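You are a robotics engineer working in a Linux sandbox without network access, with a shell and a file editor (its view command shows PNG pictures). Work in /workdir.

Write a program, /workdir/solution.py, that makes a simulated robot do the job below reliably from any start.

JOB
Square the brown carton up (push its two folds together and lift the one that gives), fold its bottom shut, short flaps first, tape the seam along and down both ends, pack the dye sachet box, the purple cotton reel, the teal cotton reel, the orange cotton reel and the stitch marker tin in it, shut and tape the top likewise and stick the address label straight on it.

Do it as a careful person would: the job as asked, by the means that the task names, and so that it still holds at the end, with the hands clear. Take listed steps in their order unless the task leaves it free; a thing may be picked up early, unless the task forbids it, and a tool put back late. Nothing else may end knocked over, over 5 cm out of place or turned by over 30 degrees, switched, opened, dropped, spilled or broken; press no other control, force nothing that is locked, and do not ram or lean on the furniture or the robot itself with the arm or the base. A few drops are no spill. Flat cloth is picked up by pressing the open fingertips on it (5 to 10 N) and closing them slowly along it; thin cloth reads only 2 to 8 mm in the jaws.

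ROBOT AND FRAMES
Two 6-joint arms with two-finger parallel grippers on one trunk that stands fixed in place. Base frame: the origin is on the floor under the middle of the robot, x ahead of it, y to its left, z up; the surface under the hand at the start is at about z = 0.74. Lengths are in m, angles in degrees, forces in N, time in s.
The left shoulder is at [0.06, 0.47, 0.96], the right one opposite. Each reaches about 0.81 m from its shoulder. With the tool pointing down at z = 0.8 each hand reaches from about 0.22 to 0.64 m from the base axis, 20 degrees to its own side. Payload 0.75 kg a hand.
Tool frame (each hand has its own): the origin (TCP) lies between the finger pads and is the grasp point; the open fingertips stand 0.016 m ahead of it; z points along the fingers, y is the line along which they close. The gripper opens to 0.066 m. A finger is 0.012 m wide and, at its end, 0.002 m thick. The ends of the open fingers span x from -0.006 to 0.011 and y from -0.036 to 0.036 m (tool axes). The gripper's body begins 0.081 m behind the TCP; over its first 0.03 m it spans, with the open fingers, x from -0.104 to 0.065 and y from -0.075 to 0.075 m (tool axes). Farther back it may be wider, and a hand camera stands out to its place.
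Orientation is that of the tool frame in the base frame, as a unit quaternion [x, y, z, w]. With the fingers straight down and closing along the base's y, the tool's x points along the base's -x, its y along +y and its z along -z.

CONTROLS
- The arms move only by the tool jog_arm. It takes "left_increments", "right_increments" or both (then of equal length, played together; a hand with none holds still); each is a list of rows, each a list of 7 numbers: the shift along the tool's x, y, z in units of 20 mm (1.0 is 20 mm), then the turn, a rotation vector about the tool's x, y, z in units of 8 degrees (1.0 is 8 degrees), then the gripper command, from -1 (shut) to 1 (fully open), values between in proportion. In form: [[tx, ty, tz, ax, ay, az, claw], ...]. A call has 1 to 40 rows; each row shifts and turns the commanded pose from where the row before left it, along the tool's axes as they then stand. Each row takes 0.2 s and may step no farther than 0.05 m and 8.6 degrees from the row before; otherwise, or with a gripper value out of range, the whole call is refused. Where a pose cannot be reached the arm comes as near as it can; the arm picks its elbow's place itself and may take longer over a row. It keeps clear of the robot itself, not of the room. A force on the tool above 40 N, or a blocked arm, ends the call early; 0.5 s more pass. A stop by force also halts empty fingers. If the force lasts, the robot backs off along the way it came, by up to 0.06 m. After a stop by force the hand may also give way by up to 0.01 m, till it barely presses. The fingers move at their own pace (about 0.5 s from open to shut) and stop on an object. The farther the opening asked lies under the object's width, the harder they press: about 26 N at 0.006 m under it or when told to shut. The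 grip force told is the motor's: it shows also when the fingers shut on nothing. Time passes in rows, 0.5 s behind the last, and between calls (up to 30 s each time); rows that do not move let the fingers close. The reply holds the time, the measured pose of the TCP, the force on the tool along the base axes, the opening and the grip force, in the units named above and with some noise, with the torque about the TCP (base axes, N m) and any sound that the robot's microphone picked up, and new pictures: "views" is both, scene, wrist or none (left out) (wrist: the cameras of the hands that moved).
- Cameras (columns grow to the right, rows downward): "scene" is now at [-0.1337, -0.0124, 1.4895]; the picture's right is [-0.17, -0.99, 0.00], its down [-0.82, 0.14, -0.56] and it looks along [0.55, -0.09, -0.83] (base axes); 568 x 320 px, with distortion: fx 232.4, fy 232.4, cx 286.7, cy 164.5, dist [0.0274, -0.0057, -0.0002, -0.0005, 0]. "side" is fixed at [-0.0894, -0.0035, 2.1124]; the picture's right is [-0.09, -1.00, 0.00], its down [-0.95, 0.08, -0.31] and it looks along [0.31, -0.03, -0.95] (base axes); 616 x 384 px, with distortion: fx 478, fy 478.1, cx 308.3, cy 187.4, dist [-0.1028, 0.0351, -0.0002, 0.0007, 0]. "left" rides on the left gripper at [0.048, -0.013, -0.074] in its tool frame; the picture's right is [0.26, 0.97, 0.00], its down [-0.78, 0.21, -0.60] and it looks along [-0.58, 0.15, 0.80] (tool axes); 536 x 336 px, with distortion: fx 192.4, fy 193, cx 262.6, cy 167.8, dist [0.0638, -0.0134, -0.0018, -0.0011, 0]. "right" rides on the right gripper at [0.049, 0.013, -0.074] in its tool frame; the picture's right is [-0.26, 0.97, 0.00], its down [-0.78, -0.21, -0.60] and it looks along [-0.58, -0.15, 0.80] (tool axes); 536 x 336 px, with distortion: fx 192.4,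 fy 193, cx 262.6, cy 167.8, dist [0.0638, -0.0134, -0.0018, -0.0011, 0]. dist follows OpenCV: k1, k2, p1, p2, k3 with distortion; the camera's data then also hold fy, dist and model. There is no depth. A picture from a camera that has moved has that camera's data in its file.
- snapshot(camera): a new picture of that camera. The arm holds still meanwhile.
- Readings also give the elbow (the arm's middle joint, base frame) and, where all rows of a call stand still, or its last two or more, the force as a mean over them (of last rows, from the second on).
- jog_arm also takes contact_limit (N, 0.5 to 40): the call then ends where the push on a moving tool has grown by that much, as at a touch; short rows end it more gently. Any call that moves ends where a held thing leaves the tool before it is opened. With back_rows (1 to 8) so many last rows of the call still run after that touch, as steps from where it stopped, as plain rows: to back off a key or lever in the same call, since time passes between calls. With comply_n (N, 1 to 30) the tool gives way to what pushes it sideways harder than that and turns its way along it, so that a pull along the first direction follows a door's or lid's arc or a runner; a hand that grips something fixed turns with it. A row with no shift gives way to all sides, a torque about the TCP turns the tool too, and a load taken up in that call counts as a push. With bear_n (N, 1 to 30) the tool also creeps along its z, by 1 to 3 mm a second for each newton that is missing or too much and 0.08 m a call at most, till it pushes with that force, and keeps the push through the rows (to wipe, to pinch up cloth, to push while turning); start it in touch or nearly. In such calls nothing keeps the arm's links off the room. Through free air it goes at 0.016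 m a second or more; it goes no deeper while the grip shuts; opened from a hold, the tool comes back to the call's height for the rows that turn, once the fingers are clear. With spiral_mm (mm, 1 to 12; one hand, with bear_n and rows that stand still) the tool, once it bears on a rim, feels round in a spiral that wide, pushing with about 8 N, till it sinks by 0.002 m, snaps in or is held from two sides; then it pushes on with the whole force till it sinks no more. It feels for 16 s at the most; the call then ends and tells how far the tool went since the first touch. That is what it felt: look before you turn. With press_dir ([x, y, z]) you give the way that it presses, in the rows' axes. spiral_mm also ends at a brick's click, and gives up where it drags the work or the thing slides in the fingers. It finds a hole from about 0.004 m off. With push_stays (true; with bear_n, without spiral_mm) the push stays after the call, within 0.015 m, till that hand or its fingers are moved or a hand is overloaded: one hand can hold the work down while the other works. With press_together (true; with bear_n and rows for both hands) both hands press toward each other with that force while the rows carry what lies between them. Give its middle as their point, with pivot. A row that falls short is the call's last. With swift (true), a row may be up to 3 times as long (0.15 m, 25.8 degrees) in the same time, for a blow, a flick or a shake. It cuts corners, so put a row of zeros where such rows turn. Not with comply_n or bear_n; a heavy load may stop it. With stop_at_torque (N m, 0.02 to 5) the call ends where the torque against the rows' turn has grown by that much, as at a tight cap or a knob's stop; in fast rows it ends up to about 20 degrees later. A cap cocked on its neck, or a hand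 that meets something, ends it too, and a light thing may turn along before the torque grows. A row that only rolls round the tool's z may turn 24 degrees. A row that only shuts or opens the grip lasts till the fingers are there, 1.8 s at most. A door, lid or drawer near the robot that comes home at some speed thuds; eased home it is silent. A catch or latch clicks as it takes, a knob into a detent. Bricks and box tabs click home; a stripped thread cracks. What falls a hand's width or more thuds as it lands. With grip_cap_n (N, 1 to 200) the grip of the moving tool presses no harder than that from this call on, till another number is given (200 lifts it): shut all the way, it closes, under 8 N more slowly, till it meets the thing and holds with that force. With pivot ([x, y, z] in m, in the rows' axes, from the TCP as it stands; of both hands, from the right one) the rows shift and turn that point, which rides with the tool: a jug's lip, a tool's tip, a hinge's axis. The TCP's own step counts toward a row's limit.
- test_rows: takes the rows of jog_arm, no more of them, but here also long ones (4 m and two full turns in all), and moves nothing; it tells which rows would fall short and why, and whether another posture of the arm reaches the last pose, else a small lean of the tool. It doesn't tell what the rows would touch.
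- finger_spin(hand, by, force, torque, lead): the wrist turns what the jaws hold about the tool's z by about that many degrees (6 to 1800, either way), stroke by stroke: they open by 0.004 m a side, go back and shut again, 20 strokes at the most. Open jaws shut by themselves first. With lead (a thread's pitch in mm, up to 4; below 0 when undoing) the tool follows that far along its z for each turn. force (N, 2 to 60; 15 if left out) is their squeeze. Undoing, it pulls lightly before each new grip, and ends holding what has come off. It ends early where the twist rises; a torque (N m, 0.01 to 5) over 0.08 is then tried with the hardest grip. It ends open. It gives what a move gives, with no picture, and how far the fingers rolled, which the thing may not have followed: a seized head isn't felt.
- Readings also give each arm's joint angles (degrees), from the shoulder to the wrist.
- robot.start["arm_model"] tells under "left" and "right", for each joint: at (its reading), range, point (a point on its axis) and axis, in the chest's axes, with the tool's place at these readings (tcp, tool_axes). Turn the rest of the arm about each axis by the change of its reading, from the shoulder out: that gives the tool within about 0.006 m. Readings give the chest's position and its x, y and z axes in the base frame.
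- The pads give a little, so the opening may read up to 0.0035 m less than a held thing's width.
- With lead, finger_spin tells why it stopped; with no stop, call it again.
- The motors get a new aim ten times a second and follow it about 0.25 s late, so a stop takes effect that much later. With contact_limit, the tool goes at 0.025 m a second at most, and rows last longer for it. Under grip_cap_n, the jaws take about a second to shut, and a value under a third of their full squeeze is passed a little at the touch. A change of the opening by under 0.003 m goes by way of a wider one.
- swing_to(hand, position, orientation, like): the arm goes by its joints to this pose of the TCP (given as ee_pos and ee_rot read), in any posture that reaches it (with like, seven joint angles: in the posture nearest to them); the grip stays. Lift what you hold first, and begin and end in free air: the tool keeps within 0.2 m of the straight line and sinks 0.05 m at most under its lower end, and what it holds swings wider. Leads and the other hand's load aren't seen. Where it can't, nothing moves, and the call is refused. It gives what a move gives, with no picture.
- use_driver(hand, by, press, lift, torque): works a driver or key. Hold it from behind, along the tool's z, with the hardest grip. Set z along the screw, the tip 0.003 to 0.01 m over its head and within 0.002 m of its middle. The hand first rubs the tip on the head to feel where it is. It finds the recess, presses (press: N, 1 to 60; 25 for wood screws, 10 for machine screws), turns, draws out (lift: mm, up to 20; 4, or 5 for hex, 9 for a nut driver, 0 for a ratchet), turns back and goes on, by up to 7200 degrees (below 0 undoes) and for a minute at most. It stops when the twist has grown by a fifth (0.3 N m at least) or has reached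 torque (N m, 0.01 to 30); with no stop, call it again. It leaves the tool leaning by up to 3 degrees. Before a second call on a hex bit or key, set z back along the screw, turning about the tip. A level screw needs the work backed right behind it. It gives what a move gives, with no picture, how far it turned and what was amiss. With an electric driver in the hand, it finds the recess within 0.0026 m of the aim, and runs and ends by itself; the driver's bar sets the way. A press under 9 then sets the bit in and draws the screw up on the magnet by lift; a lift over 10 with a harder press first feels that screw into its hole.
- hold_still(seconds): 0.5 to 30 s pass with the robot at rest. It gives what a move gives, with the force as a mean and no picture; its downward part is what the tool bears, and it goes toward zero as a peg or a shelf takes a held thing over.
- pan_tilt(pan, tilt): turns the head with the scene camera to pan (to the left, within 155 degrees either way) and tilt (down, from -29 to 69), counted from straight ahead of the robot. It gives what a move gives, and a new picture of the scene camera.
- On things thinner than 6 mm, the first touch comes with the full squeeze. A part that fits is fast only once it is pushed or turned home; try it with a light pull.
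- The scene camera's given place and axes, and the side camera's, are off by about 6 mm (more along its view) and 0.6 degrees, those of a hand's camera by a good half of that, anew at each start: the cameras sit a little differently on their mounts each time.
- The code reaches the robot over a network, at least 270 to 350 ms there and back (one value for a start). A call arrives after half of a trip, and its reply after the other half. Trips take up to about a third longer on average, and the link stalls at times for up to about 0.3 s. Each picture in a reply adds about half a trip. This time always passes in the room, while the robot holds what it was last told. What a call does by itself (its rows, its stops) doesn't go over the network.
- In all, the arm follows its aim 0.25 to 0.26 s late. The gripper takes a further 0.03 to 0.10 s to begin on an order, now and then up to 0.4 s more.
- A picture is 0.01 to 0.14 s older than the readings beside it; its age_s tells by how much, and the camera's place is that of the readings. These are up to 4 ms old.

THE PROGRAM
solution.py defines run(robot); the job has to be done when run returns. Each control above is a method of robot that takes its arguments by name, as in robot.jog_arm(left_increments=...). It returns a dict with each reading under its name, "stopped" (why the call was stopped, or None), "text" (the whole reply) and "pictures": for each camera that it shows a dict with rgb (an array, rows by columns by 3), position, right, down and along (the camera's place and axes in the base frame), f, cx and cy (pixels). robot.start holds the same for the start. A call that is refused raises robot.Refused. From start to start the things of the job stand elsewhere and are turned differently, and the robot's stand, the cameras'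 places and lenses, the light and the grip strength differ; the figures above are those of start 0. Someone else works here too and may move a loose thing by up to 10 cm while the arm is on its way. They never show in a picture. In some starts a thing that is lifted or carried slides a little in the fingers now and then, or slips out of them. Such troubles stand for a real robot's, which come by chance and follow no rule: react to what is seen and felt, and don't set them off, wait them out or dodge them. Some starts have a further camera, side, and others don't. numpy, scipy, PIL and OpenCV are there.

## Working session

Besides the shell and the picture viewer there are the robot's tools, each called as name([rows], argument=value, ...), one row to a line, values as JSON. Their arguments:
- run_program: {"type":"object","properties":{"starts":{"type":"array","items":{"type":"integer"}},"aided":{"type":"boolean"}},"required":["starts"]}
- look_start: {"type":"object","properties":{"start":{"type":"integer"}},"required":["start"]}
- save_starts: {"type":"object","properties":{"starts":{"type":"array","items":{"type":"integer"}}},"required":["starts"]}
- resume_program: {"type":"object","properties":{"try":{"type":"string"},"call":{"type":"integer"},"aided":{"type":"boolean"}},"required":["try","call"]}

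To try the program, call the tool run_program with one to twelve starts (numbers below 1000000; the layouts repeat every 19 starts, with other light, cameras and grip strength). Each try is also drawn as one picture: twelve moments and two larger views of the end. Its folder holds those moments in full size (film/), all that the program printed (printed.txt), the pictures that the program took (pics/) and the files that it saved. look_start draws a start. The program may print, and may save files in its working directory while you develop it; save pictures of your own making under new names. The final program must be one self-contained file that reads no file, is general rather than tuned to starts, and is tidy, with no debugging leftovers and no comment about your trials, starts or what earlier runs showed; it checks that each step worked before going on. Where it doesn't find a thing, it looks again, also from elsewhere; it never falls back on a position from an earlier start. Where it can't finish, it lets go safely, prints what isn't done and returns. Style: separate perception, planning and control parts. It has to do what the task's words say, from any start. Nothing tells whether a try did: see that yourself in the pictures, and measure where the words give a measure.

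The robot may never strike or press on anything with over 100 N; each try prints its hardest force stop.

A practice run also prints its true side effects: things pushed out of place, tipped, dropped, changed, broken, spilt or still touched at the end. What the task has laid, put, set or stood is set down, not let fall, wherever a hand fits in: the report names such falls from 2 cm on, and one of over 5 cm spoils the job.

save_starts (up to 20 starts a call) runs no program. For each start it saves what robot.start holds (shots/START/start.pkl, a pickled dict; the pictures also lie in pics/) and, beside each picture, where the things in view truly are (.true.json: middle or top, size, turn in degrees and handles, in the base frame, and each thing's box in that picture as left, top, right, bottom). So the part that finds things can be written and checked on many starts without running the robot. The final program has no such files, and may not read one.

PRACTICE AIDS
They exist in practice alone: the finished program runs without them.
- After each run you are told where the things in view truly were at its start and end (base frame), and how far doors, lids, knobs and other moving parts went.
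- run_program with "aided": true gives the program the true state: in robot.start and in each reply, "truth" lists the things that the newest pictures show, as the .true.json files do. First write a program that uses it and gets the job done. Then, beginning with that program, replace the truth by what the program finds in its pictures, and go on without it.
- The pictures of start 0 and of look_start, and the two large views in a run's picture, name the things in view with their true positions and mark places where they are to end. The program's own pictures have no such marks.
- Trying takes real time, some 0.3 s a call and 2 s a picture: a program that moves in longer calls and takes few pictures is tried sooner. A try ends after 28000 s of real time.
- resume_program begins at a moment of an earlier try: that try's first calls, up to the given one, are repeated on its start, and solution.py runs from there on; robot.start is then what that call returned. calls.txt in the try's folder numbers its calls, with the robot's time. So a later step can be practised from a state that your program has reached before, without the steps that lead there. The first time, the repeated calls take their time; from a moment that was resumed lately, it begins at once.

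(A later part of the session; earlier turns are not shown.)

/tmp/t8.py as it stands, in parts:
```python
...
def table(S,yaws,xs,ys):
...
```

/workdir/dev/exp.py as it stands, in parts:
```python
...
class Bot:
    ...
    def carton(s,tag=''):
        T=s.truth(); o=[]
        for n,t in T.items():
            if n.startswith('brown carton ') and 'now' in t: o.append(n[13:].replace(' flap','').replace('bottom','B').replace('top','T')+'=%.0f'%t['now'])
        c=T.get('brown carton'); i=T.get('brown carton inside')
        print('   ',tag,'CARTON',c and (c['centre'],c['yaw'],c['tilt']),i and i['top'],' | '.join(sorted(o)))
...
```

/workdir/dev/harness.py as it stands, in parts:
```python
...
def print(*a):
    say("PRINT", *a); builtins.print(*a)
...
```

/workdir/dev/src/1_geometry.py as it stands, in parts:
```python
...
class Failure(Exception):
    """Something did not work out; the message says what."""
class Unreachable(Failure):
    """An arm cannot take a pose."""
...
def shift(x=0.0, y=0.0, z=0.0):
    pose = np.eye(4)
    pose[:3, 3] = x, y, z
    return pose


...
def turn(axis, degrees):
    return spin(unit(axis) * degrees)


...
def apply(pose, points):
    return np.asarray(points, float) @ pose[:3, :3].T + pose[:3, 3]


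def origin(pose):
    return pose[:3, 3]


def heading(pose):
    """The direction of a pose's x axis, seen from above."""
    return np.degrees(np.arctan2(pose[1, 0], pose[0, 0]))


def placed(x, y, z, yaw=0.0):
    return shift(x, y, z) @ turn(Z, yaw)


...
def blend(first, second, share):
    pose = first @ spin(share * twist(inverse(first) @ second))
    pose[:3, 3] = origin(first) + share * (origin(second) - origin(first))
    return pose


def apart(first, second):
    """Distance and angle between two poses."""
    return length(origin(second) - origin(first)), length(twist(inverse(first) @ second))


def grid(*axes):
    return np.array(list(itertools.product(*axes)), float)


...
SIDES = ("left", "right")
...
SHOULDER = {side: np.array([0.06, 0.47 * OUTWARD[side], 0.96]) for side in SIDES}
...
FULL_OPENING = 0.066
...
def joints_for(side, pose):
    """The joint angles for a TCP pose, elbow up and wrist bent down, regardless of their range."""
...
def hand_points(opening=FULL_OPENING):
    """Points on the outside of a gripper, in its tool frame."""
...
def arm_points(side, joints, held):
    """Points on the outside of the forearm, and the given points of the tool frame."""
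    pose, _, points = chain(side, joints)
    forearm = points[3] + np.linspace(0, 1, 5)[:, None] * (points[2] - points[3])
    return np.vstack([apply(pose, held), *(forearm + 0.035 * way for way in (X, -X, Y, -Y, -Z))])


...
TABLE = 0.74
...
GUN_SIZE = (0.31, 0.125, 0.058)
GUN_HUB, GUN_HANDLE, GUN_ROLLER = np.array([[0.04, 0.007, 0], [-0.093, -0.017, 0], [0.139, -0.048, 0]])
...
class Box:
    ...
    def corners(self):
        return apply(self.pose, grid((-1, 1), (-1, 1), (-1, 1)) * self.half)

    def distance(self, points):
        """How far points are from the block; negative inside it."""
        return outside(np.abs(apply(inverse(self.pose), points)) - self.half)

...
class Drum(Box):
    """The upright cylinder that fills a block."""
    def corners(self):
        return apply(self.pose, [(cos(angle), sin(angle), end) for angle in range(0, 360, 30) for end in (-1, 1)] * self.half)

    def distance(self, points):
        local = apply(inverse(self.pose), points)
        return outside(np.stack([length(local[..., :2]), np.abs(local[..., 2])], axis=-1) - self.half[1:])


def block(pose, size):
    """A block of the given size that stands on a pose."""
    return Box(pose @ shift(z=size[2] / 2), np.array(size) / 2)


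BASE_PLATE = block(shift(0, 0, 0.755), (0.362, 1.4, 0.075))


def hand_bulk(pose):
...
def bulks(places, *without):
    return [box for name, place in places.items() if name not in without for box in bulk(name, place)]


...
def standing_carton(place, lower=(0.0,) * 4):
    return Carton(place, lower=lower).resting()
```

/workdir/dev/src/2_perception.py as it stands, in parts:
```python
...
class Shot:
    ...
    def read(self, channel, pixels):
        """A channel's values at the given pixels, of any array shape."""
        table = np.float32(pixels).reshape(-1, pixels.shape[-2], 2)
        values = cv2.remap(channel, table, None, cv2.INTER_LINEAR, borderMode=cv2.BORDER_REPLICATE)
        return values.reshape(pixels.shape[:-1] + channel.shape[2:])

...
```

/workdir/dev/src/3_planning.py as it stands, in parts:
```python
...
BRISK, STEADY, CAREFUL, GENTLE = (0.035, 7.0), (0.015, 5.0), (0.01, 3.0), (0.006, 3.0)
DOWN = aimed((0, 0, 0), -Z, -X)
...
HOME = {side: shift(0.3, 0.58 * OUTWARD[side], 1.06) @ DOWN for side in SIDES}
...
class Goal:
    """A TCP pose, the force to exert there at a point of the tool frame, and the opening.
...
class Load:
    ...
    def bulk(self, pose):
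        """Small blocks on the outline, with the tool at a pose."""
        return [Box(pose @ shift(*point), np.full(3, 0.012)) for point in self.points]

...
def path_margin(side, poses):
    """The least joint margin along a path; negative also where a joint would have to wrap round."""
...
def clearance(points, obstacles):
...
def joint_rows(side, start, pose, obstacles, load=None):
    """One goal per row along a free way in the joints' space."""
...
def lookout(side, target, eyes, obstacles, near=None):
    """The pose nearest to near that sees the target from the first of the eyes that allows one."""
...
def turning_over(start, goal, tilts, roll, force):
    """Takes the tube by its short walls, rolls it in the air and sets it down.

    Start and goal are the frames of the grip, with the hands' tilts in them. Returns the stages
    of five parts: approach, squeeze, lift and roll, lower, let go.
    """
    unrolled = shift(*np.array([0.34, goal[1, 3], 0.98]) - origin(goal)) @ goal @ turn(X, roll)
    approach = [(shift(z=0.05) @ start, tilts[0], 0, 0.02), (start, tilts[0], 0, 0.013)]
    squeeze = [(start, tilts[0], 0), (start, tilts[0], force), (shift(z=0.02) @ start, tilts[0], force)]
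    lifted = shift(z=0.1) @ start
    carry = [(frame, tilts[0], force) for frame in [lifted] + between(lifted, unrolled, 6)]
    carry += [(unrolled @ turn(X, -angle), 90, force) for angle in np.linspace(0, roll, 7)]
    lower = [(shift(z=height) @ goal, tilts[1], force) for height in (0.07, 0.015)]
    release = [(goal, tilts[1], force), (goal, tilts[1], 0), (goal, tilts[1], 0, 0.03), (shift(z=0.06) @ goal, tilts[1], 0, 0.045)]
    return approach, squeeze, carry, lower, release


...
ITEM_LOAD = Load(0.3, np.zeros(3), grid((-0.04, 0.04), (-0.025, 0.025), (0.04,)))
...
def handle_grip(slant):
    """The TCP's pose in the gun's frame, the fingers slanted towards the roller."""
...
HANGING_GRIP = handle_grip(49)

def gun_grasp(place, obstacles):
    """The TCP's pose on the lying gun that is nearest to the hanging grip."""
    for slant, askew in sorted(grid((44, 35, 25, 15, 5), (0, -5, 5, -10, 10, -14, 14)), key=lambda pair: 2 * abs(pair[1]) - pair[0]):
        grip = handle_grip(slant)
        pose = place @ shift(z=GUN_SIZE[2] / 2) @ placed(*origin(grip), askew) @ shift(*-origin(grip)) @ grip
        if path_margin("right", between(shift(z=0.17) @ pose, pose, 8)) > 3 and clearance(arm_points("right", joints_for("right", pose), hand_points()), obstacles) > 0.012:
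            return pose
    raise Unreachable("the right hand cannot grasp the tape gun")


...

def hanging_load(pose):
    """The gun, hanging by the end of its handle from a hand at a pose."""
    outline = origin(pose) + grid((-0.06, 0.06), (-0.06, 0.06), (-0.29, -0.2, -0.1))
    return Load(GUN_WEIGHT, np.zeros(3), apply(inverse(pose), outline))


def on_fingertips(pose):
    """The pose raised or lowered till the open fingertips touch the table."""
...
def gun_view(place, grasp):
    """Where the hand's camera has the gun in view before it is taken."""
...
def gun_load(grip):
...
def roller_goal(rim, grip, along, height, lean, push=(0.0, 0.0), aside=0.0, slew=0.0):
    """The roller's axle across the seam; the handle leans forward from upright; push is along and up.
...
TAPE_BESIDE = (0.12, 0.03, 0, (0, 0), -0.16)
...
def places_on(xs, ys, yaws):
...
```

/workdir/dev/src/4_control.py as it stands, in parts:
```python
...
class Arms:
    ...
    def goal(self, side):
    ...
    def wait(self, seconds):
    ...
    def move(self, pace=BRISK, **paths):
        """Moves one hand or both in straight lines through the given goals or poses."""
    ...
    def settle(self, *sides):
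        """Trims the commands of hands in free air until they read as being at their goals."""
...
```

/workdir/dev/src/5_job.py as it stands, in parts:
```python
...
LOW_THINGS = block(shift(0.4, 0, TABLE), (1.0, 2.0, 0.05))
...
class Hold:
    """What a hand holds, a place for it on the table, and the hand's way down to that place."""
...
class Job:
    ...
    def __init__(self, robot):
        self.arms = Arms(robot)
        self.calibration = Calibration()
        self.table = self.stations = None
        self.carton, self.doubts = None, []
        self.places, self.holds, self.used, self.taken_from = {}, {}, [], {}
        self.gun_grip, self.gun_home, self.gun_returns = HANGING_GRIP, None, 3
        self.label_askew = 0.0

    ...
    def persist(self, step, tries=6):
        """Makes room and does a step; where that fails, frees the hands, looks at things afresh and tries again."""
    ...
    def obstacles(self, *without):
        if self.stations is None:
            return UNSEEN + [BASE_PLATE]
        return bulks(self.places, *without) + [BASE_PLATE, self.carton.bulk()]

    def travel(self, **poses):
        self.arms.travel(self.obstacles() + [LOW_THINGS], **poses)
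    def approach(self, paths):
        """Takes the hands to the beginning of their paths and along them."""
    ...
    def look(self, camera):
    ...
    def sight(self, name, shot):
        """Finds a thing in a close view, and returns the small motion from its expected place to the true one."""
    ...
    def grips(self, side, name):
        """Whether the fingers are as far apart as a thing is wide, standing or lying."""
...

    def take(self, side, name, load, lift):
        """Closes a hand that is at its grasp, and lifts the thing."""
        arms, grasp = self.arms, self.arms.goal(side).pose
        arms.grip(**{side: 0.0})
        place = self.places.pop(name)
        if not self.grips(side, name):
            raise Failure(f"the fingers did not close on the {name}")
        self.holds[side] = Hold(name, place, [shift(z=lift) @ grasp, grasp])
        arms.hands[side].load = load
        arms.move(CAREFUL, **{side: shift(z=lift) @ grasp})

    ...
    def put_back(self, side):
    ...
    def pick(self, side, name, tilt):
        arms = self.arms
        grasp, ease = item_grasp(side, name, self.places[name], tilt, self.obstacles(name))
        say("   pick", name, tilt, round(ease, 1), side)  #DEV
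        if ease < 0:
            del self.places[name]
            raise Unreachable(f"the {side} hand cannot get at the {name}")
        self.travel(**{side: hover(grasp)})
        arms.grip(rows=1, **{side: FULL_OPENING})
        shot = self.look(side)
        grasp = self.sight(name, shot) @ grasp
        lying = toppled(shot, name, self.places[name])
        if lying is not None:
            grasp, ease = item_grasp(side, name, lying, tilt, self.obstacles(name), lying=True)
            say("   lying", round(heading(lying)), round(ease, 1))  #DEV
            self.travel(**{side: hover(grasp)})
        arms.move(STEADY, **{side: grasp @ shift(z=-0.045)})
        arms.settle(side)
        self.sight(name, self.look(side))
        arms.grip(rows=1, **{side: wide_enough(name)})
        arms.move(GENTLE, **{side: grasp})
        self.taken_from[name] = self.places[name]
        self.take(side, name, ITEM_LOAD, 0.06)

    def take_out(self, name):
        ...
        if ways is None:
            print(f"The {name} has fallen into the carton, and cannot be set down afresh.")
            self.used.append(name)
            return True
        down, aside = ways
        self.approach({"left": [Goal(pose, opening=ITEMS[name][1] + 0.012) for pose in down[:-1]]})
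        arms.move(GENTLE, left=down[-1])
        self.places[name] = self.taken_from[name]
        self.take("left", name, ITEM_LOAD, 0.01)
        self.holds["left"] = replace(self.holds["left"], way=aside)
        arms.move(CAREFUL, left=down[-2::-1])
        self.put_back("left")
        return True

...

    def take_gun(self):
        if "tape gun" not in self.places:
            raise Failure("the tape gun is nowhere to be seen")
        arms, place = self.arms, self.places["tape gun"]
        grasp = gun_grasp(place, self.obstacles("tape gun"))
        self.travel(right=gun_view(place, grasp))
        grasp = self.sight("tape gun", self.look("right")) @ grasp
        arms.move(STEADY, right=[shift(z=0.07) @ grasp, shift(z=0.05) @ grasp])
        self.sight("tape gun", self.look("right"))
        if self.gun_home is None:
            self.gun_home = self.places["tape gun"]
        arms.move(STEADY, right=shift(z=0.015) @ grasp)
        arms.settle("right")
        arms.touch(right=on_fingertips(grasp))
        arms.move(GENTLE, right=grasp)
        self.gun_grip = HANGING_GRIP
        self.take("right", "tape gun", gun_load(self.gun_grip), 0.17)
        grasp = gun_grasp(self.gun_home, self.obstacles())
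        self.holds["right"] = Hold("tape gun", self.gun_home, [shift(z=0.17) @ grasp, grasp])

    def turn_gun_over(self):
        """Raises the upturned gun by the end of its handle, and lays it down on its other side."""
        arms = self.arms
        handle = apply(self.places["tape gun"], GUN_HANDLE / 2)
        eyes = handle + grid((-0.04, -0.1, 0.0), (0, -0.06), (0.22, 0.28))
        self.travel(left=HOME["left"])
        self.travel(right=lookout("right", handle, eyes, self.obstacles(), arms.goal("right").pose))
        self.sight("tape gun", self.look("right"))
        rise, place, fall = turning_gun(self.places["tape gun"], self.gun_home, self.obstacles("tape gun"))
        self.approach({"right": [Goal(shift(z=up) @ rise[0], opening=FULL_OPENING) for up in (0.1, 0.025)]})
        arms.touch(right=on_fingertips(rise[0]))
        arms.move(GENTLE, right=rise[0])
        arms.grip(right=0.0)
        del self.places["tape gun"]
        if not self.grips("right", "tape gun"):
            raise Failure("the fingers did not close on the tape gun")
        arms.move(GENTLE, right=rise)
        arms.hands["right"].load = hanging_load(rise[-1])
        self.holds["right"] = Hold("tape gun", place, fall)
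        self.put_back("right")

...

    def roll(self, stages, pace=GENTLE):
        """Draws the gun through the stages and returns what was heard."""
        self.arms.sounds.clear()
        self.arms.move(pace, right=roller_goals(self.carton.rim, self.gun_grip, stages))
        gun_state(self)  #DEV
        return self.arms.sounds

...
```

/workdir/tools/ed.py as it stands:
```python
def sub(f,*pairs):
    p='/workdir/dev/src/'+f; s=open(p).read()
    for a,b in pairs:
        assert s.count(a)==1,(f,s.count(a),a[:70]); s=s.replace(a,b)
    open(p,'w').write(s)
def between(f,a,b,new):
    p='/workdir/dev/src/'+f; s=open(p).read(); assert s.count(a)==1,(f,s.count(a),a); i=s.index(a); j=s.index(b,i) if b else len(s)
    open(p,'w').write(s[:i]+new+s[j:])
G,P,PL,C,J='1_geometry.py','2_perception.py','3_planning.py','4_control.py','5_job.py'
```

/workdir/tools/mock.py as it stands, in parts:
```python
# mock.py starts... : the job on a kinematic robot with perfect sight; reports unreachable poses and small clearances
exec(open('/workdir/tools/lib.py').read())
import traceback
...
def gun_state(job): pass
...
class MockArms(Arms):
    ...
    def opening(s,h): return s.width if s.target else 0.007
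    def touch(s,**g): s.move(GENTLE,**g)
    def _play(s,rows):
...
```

```bash
cd /workdir; tail -2 runs/112*/log.txt | cut -c1-200; cat > /tmp/a.py <<'E'
exec(open('/workdir/tools/lib.py').read())
import re,collections
D=pickle.load(open(glob.glob('/workdir/runs/112*')[0]+'/body.pkl','rb'))
print(collections.Counter(re.sub(r'[\d.]+','#',t)[:150] for p,t in D).most_common(6))
bad=np.array(['body' in t for p,t in D]); pts=[arm_points('right',joints_for('right',p),hand_points()) for p,t in D]
c0=np.array([clearance(P,[BASE_PLATE]) for P in pts]); print(len(D),bad.sum(),'bad with plate clearance>.012:',(bad&(c0>0.012)).sum(),'good',(~bad&(c0>0.012)).sum(), 'good<0', (~bad&(c0<0)).sum())
res=[]
for r in np.arange(0.05,0.15,0.01):
  for top in np.arange(0.84,1.02,0.02):
   for x in (0.04,0.06,0.08):
    b=block(shift(x,-0.47,0.8),(2*r,2*r,top-0.8)); c=np.minimum(c0,[Drum(b.pose,b.half).distance(P).min() for P in pts])
    res.append(((bad&(c>0.012)).sum()*4+(~bad&(c<0.012)&(c0>0.012)).sum(),(bad&(c>0.012)).sum(),round(r,2),round(top,2),x))
print(sorted(res)[:6])
for (p,t),c,b in zip(D,c0,bad):
    if b and c>0.012: print(origin(p).round(3),round(heading(p)),round(np.degrees(np.arccos(-p[2,2]))),joints_for('right',p).round(),round(c,3),re.findall(r'short by [\d.]+',t))
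E
python3 /tmp/a.py | head -40
```

```text
[('every row is in reach', 343), ("right hand would fall short: row # (row #: the arm would meet the robot's body; short by # m and # degrees; no clear posture reaches the last pose fro", 70), ('right hand would fall short: row # (row #: joint # at its end (# is at the shoulder); short by # m and # degrees; another posture of the arm reaches t', 6), ("right hand would fall short: row # (row #: the arm would meet the robot's body; short by # m and # degrees; another posture of the arm reaches the las", 1)]
420 71 bad with plate clearance>.012: 29 good 336 good<0 5
[(np.int64(16), np.int64(3), np.float64(0.08), np.float64(0.9), 0.08), (np.int64(18), np.int64(3), np.float64(0.07), np.float64(0.92), 0.08), (np.int64(18), np.int64(3), np.float64(0.1), np.float64(0.9), 0.06), (np.int64(19), np.int64(3), np.float64(0.12), np.float64(0.9), 0.04), (np.int64(21), np.int64(2), np.float64(0.11), np.float64(0.92), 0.04), (np.int64(21), np.int64(3), np.float64(0.09), np.float64(0.9), 0.08)]
[ 0.226 -0.414  0.868] 29 21 [ 12. -37. 164.  11.  34. 154.] 0.037 ['short by 0.04']
[ 0.294 -0.537  0.804] -46 30 [-35.   1. 159.  89.  24. 102.] 0.016 ['short by 0.04']
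[ 0.239 -0.548  0.913] -4 41 [-55. -47. 166.  47.  43. 100.] 0.084 ['short by 0.024']
[ 0.251 -0.534  0.873] -13 33 [-25. -37. 167.  20.  19. 151.] 0.064 ['short by 0.034']
[ 0.308 -0.415  0.846] 27 38 [ -1. -12. 164. 110.  18.  47.] 0.023 ['short by 0.027']
[ 0.249 -0.482  0.871] 24 45 [-49. -28. 171.  68.  46.  53.] 0.033 ['short by 0.05']
[ 0.253 -0.487  0.807] 20 1 [ -5.  -4. 153.   1.  30. 154.] 0.035 ['short by 0.014']
[ 0.225 -0.502  0.853] 32 29 [-46. -26. 165.  44.  43.  68.] 0.026 ['short by 0.027']
[ 0.267 -0.566  0.797] -11 9 [-27.  -1. 153.   8.  19. 156.] 0.04 ['short by 0.022']
[ 0.244 -0.486  0.849] 11 29 [-21. -31. 170.  43.  22. 110.] 0.043 ['short by 0.049']
[ 0.256 -0.418  0.849] 32 32 [ -2. -26. 168.  57.  20.  95.] 0.041 ['short by 0.048']
[ 0.252 -0.548  0.829] -47 22 [-43.  -7. 154.  38.  38. 153.] 0.013 ['short by 0.007']
[ 0.248 -0.514  0.864] -1 22 [-21. -31. 163.  16.  29. 148.] 0.065 ['short by 0.022']
[ 0.247 -0.548  0.789] -15 7 [-24.  -1. 157.   4.  17. 168.] 0.02 ['short by 0.05']
[ 0.315 -0.493  0.862] 7 40 [-17. -18. 164. 106.  15.  56.] 0.034 ['short by 0.018']
[ 0.285 -0.443  0.794] 25 9 [  4.   1. 153.  10.  19. 149.] 0.037 ['short by 0.008']
[ 0.273 -0.568  0.858] -3 33 [-42. -20. 162.  63.  22.  86.] 0.047 ['short by 0.019']
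[ 0.232 -0.457  0.891] 44 36 [-39. -35. 164.  45.  56.  69.] 0.055 ['short by 0.008']
[ 0.239 -0.574  0.815] -16 14 [-35. -10. 159.  14.  18. 148.] 0.021 ['short by 0.043']
[ 0.232 -0.489  0.876] 94 42 [-56. -32. 169.  56.  53.  -2.] 0.026 ['short by 0.032']
[ 0.271 -0.498  0.877] 5 35 [-21. -34. 166.  43.  22. 118.] 0.063 ['short by 0.021']
[ 0.25  -0.507  0.9  ] 7 38 [-36. -45. 166.  43.  38. 107.] 0.079 ['short by 0.024']
[ 0.303 -0.412  0.819] 28 31 [  4.  -6. 162. 112.  13.  46.] 0.013 ['short by 0.035']
[ 0.259 -0.527  0.816] 15 26 [-35. -10. 164.  66.  21.  69.] 0.023 ['short by 0.048']
[ 0.238 -0.508  0.793] 1 11 [-16.  -6. 163.  15.  12. 149.] 0.022 ['short by 0.068']
[ 0.235 -0.367  0.927] 38 36 [ 21. -50. 161.  17.  35. 152.] 0.09 ['short by 0.004']
[ 0.231 -0.508  0.834] 32 24 [-38. -19. 164.  44.  34.  73.] 0.016 ['short by 0.03']
[ 0.244 -0.476  0.868] 30 27 [-26. -31. 163.  37.  38.  96.] 0.051 ['short by 0.018']
[ 0.281 -0.512  0.892] 10 38 [-33. -32. 163.  55.  31.  93.] 0.069 ['short by 0.008']
```

```bash
cd /workdir; cp -r dev/src dev/src_old6; cat > /tmp/e.py <<'E'
exec(open('/workdir/tools/ed.py').read())
sub(G,("""BASE_PLATE = block(shift(0, 0, 0.755), (0.362, 1.4, 0.075))
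""","""BASE_PLATE = block(shift(0, 0, 0.755), (0.362, 1.4, 0.075))
PEDESTALS = [Drum(shift(*SHOULDER[side][:2], 0.86), np.array([0.1, 0.1, 0.045])) for side in SIDES]
"""))
sub(PL,("""    carry = [(frame, tilts[0], force) for frame in [lifted] + between(lifted, unrolled, 6)]
""","""    carry = [(shift(z=0.04) @ frame, tilts[0], force) for frame in [lifted] + between(lifted, unrolled, 6)]
"""))
between(PL,"def gun_grasp(place, obstacles):","def hanging_load(pose):",'''def gun_ease(poses, obstacles):
    """1 or more where the right arm has room enough on a way, and does not fold up against itself; negative where it cannot go."""
    joints = np.array([joints_for("right", pose) for pose in poses])
    room = clearance(np.vstack([arm_points("right", row, hand_points()) for row in joints]), obstacles)
    return min(path_margin("right", poses) / 3, (169 - joints[:, 2].max()) / 3, room / 0.012)


def gun_lift(place, obstacles):
    """The way up from a grasp of the lying gun, with the fingers as near to the hanging grip as room allows; None if there is none."""
    for slant, askew in sorted(grid((44, 35, 25, 15, 5), (0, -5, 5, -10, 10, -14, 14)), key=lambda pair: 2 * abs(pair[1]) - pair[0]):
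        grip = handle_grip(slant)
        grasp = place @ shift(z=GUN_SIZE[2] / 2) @ placed(*origin(grip), askew) @ shift(*-origin(grip)) @ grip
        upright = [shift(z=height) @ grasp for height in (0.0, 0.04, 0.08, 0.12, 0.17)]
        if gun_ease(upright, obstacles) >= 1:
            way = [grasp]
            for pose in upright[1:]:
                slanted = (pose @ turn(Y, more) for more in np.linspace(44 - slant, 0, 8))
                way.append(next((step for step in slanted if gun_ease(between(way[-1], step, 3), obstacles) >= 1), pose))
            return way
    return None


def gun_swing(place, held, hand, slant, share=1.0):
    """The poses that hold the gun's handle at held along it while the gun rises about its roller, till it hangs.

    The fingers keep their slant; hand is their turn about the upright. With a share under 1 the roller is dragged.
    """
    level = placed(*origin(place)[:2], TABLE, heading(place))
    fingers = turn(Y, -slant) @ turn(Z, hand) @ DOWN
    reach, height = GUN_SIZE[0] / 2 - held, 0.03 + 0.011 * place[2, 2]
    ends = [apply(turn(Y, angle), (-reach, 0, height)) for angle in range(0, 61, 10)] + [(-0.01, 0, reach + up) for up in (-0.004, 0.035)]
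    return [level @ shift(held + share * (x + reach), GUN_HANDLE[1] * place[2, 2], z) @ fingers for x, _, z in ends]


def gun_places(home, table, obstacles):
    """Places with room to lay the hanging gun down and to take it again, those nearest to its home first."""
    places = [home] + places_on(np.arange(0.38, 0.51, 0.03), np.arange(-0.74, -0.39, 0.04), (heading(home), -25, -50))
    room = grid(np.linspace(-0.15, 0.21, 10), (-0.07, 0, 0.07), (0.01, 0.06))
    for place in sorted(places, key=lambda place: np.dot(apart(place, home), (1, 0.001))):
        points = apply(place, room)
        if clearance(points, obstacles) > 0 and points[:, 1].min() > table.corners()[:, 1].min() and gun_lift(place, obstacles):
            yield place


def laying_anew(fallen, home, table, obstacles):
    """The way that raises a fallen gun by its handle, a better place for it, and the way that lays it there.

    Before it goes down, the fingers swing the roller forward; else it would jam on the table.
    """
    options = [(held, hand, slant, share) for held in (-0.132, -0.105) for share in (0.5, 0.0, 1.0)
               for slant in (0, 15, -15, 30, -30) for hand in (0, 180)]
    eases = [min(gun_ease(gun_swing(fallen, *option), obstacles), 1.5) for option in options]
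    held, hand, *_ = option = options[np.argmax(eases)]
    say("      rise", option, round(max(eases), 2))  #DEV
    for place in gun_places(home, table, obstacles) if max(eases) > 0 else ():
        for slant in (15, 0, 30, -15):
            hands = (held, hand + 180 * (fallen[2, 2] < 0))
            fall = gun_swing(place, *hands, slant) + gun_swing(place, *hands, slant - 30)[-1:]
            if gun_ease(fall, obstacles) >= 1:
                say("      fall", origin(place)[:2].round(2), round(heading(place)), slant)  #DEV
                return gun_swing(fallen, *option), place, fall[::-1]
    raise Unreachable("the right hand cannot lay the tape gun down anew")


''')
sub(J,("""        return bulks(self.places, *without) + [BASE_PLATE, self.carton.bulk()]

    def travel""","""        return bulks(self.places, *without) + [BASE_PLATE, *PEDESTALS, self.carton.bulk()]

    def travel"""),
("HANGING_GRIP, None, 3","HANGING_GRIP, None, 8"),
('''    def take(self, side, name, load, lift):
        """Closes a hand that is at its grasp, and lifts the thing."""''','''    def take(self, side, name, load, lift):
        """Closes a hand that is at its grasp, and lifts the thing through the given poses."""'''),
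("""Hold(name, place, [shift(z=lift) @ grasp, grasp])
        arms.hands[side].load = load
        arms.move(CAREFUL, **{side: shift(z=lift) @ grasp})""","""Hold(name, place, lift[::-1] + [grasp])
        arms.hands[side].load = load
        arms.move(CAREFUL, **{side: lift})"""),
("self.take(side, name, ITEM_LOAD, 0.06)","self.take(side, name, ITEM_LOAD, [shift(z=0.06) @ grasp])"),
('self.take("left", name, ITEM_LOAD, 0.01)','self.take("left", name, ITEM_LOAD, [shift(z=0.01) @ down[-1]])'))
between(J,"    def take_gun(self):","    def roll(self, stages",'''    def take_gun(self):
        if "tape gun" not in self.places:
            raise Failure("the tape gun is nowhere to be seen")
        arms, place = self.arms, self.places["tape gun"]
        way = gun_lift(place, self.obstacles("tape gun"))
        if way is None:
            raise Unreachable("the right hand cannot grasp the tape gun")
        self.travel(right=gun_view(place, way[0]))
        correction = self.sight("tape gun", self.look("right"))
        grasp, *lift = (correction @ pose for pose in way)
        arms.move(STEADY, right=[shift(z=0.07) @ grasp, shift(z=0.05) @ grasp])
        if self.gun_home is None:
            self.gun_home = correction @ place
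        self.sight("tape gun", self.look("right"))
        arms.move(STEADY, right=shift(z=0.015) @ grasp)
        arms.settle("right")
        arms.touch(right=on_fingertips(grasp))
        arms.move(GENTLE, right=grasp)
        self.gun_grip = HANGING_GRIP
        self.take("right", "tape gun", gun_load(self.gun_grip), lift)
        way = gun_lift(self.gun_home, self.obstacles())
        if way is not None:
            self.holds["right"] = Hold("tape gun", self.gun_home, way[::-1])

    def lay_gun_anew(self):
        """Raises the fallen gun by its handle till it hangs, and lays it down right side up where it can be taken."""
        arms = self.arms
        handle = apply(self.places["tape gun"], GUN_HANDLE / 2)
        eyes = handle + grid((-0.04, -0.1, 0.0, 0.06), (0, -0.06), (0.22, 0.28))
        self.travel(left=HOME["left"])
        self.travel(right=lookout("right", handle, eyes, self.obstacles(), arms.goal("right").pose))
        self.sight("tape gun", self.look("right"))
        rise, place, fall = laying_anew(self.places["tape gun"], self.gun_home, self.table, self.obstacles("tape gun"))
        self.approach({"right": [Goal(shift(z=up) @ rise[0], opening=FULL_OPENING) for up in (0.1, 0.025)]})
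        arms.touch(right=on_fingertips(rise[0]))
        arms.move(GENTLE, right=rise[0])
        arms.grip(right=0.0)
        del self.places["tape gun"]
        if not self.grips("right", "tape gun"):
            raise Failure("the fingers did not close on the tape gun")
        arms.move(GENTLE, right=rise)
        arms.hands["right"].load = hanging_load(rise[-1])
        self.holds["right"] = Hold("tape gun", place, fall)
        self.put_back("right")

    def return_gun(self):
        """Brings a gun that has fallen back to where it lay, the same side up."""
        while self.gun_returns and self.gun_home is not None and "tape gun" in self.places:
            place = self.places["tape gun"]
            handy = place[2, 2] > 0 and gun_lift(place, self.obstacles("tape gun")) is not None
            distance, angle = apart(place, self.gun_home)
            if handy and distance < 0.035 and angle < 20:
                return
            self.gun_returns -= 1
            if handy:
                self.take_gun()
                self.put_back("right")
            else:
                self.lay_gun_anew()

''')
E
python3 /tmp/e.py; cat > /tmp/a.py <<'E'
exec(open('/workdir/tools/lib.py').read())
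L=pickle.load(open('/workdir/dev/layouts.pkl','rb'))
say=lambda *a:None
rng=np.random.default_rng(0); import collections
for k,v in (L.items() if isinstance(L,dict) else enumerate(L)):
    P=v['places']; place=P['tape gun']; obs=bulks(P,'tape gun')+[BASE_PLATE,*PEDESTALS,standing_carton(placed(0.35,-0.095,TABLE,-40)).bulk()]
    t=time.time(); w=gun_lift(place,obs); t=time.time()-t
    out=collections.Counter(); T=0
    while sum(out.values())<12:
        g=placed(rng.uniform(0.25,0.6),rng.uniform(-0.75,-0.25),TABLE,rng.uniform(-180,180))
        if clearance(apply(g,grid(np.linspace(-.15,.15,7),(-.04,.04),(0.02,))),obs)<0: continue
        if rng.random()<0.5: g=g@shift(z=GUN_SIZE[2])@turn(X,180)
        t0=time.time()
        if g[2,2]>0 and gun_lift(g,obs): out['handy']+=1; continue
        try: laying_anew(g,place,v['table'],obs); out['anew']+=1
        except Unreachable: out['no']+=1; print('      no',origin(g)[:2].round(2),round(heading(g)),g[2,2]>0,round(max(gun_ease(gun_swing(g,h,hd,s,sh),obs) for h in (-.132,-.105) for hd in (0,180) for s in (0,15,-15,30,-30) for sh in (0,.5,1)),1))
        T=max(T,time.time()-t0)
    print(k,origin(place)[:2].round(3),round(heading(place)),w and [round(np.degrees(np.arccos(-p[2,2]))) for p in w],'%.1fs'%t,dict(out),'%.1fs'%T)
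E
python3 /tmp/a.py
```

```text
Traceback (most recent call last):
  File "/tmp/a.py", line 15, in <module>
    try: laying_anew(g,place,v['table'],obs); out['anew']+=1
         ~~~~~~~~~~~^^^^^^^^^^^^^^^^^^^^^^^^
  File "/workdir/dev/src/3_planning.py", line 543, in laying_anew
    for place in gun_places(home, table, obstacles) if max(eases) > 0 else ():
                 ^^^^^^^^^^^^^^^^^^^^^^^^^^^^^^^^^^^^^^^^^^^^^^^^^^^^^^^^^^^^
  File "/workdir/dev/src/3_planning.py", line 529, in gun_places
    if clearance(points, obstacles) > 0 and points[:, 1].min() > table.corners()[:, 1].min() and gun_lift(place, obstacles):
                                                                 ^^^^^^^^^^^^^
AttributeError: 'tuple' object has no attribute 'corners'
```

```bash
cd /workdir; grep -n "table" tools/mock.py | head -5; sed -i "s/v\['table'\]/Box(*v['table'])/" /tmp/a.py; python3 /tmp/a.py
```

```text
35:        s.arms=MockArms(); s.arms.job=s; s.arms.target=None; s.table=Box(*d['table']); s.carton=lying_carton(d['bed']); s.places=dict(d['places']); s.holds={}; s.used=[]; s.label_askew=0; s.doubts=[]; s.stations=None; s.gun_grip=HANGING_GRIP; s.taken_from={}; s.gun_home=None; s.gun_returns=3
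36:    def survey(s): s.stations=choose_stations(s.carton.bed(),s.places,s.table)
66:    J.table=replace(J.table,pose=shift(*off+rng.uniform(-1,1,2)*0.008*NOISE,0)@J.table.pose)
      no [ 0.51 -0.48] 157 True -1.6
      no [ 0.28 -0.46] -72 True -0.1
0 [ 0.494 -0.582] 11 [44, 44, 44, 44, 44] 0.0s {'anew': 4, 'no': 2, 'handy': 6} 1.0s
      no [ 0.32 -0.28] -49 False -1.7
      no [ 0.59 -0.74] 131 True -5.5
      no [ 0.58 -0.73] 84 True -5.5
1 [ 0.365 -0.38 ] 15 [5, 16, 22, 38, 44] 0.1s {'no': 3, 'handy': 5, 'anew': 4} 0.4s
      no [ 0.51 -0.32] -91 False -1.5
2 [ 0.379 -0.482] 14 [5, 27, 38, 44, 44] 0.0s {'handy': 10, 'anew': 1, 'no': 1} 0.6s
      no [ 0.56 -0.71] 75 True -5.5
3 [ 0.372 -0.639] 9 [15, 19, 40, 44, 44] 0.0s {'handy': 5, 'anew': 6, 'no': 1} 0.8s
4 [ 0.456 -0.598] 4 [44, 44, 44, 44, 44] 0.0s {'handy': 4, 'anew': 8} 1.1s
      no [ 0.54 -0.64] -153 True -1.1
5 [ 0.441 -0.659] 16 [44, 44, 44, 44, 44] 0.0s {'handy': 8, 'anew': 3, 'no': 1} 1.1s
6 [ 0.401 -0.555] 0 [25, 36, 44, 44, 44] 0.0s {'anew': 4, 'handy': 8} 0.9s
7 [ 0.405 -0.522] 12 [35, 35, 44, 44, 44] 0.0s {'handy': 7, 'anew': 5} 1.2s
8 [ 0.404 -0.451] 7 [25, 39, 44, 44, 44] 0.0s {'anew': 6, 'handy': 6} 0.6s
9 [ 0.373 -0.457] 10 [5, 16, 22, 38, 44] 0.1s {'anew': 7, 'handy': 5} 0.5s
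      no [ 0.28 -0.42] 78 False -0.1
10 [ 0.42  -0.579] 10 [44, 44, 44, 44, 44] 0.0s {'anew': 8, 'handy': 3, 'no': 1} 0.6s
11 [ 0.444 -0.564] 18 [44, 44, 44, 44, 44] 0.0s {'handy': 6, 'anew': 6} 0.5s
12 [ 0.364 -0.534] 2 [5, 22, 27, 38, 44] 0.1s {'handy': 11, 'anew': 1} 0.5s
13 [ 0.379 -0.695] 12 [44, 44, 44, 44, 44] 0.0s {'handy': 6, 'anew': 6} 1.0s
14 [ 0.41  -0.522] -2 [25, 39, 44, 44, 44] 0.0s {'anew': 5, 'handy': 7} 0.9s
15 [ 0.479 -0.466] 7 [44, 44, 44, 44, 44] 0.0s {'handy': 6, 'anew': 6} 0.4s
      no [ 0.59 -0.71] -171 False -2.6
16 [ 0.347 -0.665] 24 [44, 44, 44, 44, 44] 0.0s {'handy': 7, 'anew': 4, 'no': 1} 0.3s
17 [ 0.456 -0.578] -5 [44, 44, 44, 44, 44] 0.0s {'anew': 9, 'handy': 3} 1.1s
18 [ 0.379 -0.533] 15 [15, 27, 40, 44, 44] 0.0s {'anew': 4, 'handy': 8} 0.7s
```

```bash
cd /workdir; cat > dev/x_gun.py <<'E'
def _true_gun(job):
    T={}
    for c in ("right","scene"):
        job.look(c); T.update({t["name"]:t for t in job.arms.robot.last.get("truth",[])})
    g=T.get("red tape gun"); return g and (g["centre"],g["yaw"],g["tilt"])
def extra(job):
    arms=job.arms; rng=np.random.default_rng(int(origin(job.carton.pose)[0]*1e7))
    for k in range(3):
        done=[]
        def drop():
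            if done: return
            job.take_gun(); top=arms.goal("right").pose; say("LIFTED",arms.opening("right"))
            beside=roller_goal(job.carton.rim, job.gun_grip, *TAPE_BESIDE).pose
            job.travel(right=beside); gun_state(job)
            rows=joint_rows("right",arms.goal("right"),top,job.obstacles()+[LOW_THINGS],arms.hands["right"].load)
            share=[rng.uniform(0,0.35),rng.uniform(0.35,1),1][k]; arms._play({"right":rows[:int(share*len(rows))+1]})
            if k==2: arms.move(CAREFUL,right=blend(*job.holds["right"].way[1:3],rng.random()))
            done.append(1); job.gun_returns=8
            with suppress(Failure): arms.grip(right=0.04)
            arms.grip(right=0.0); arms.wait(1)
            say("DROP",k,round(share,2),origin(arms.pose("right")).round(2),_true_gun(job))
            raise Failure("injected")
        job.persist(drop); say("AFTER",_true_gun(job),"home",origin(job.gun_home)[:2].round(3),round(heading(job.gun_home)))
        if "tape gun" not in job.places: return
E
python3 tools/mk.py stop=4 extra=dev/x_gun.py
```

```text
(no output)
```

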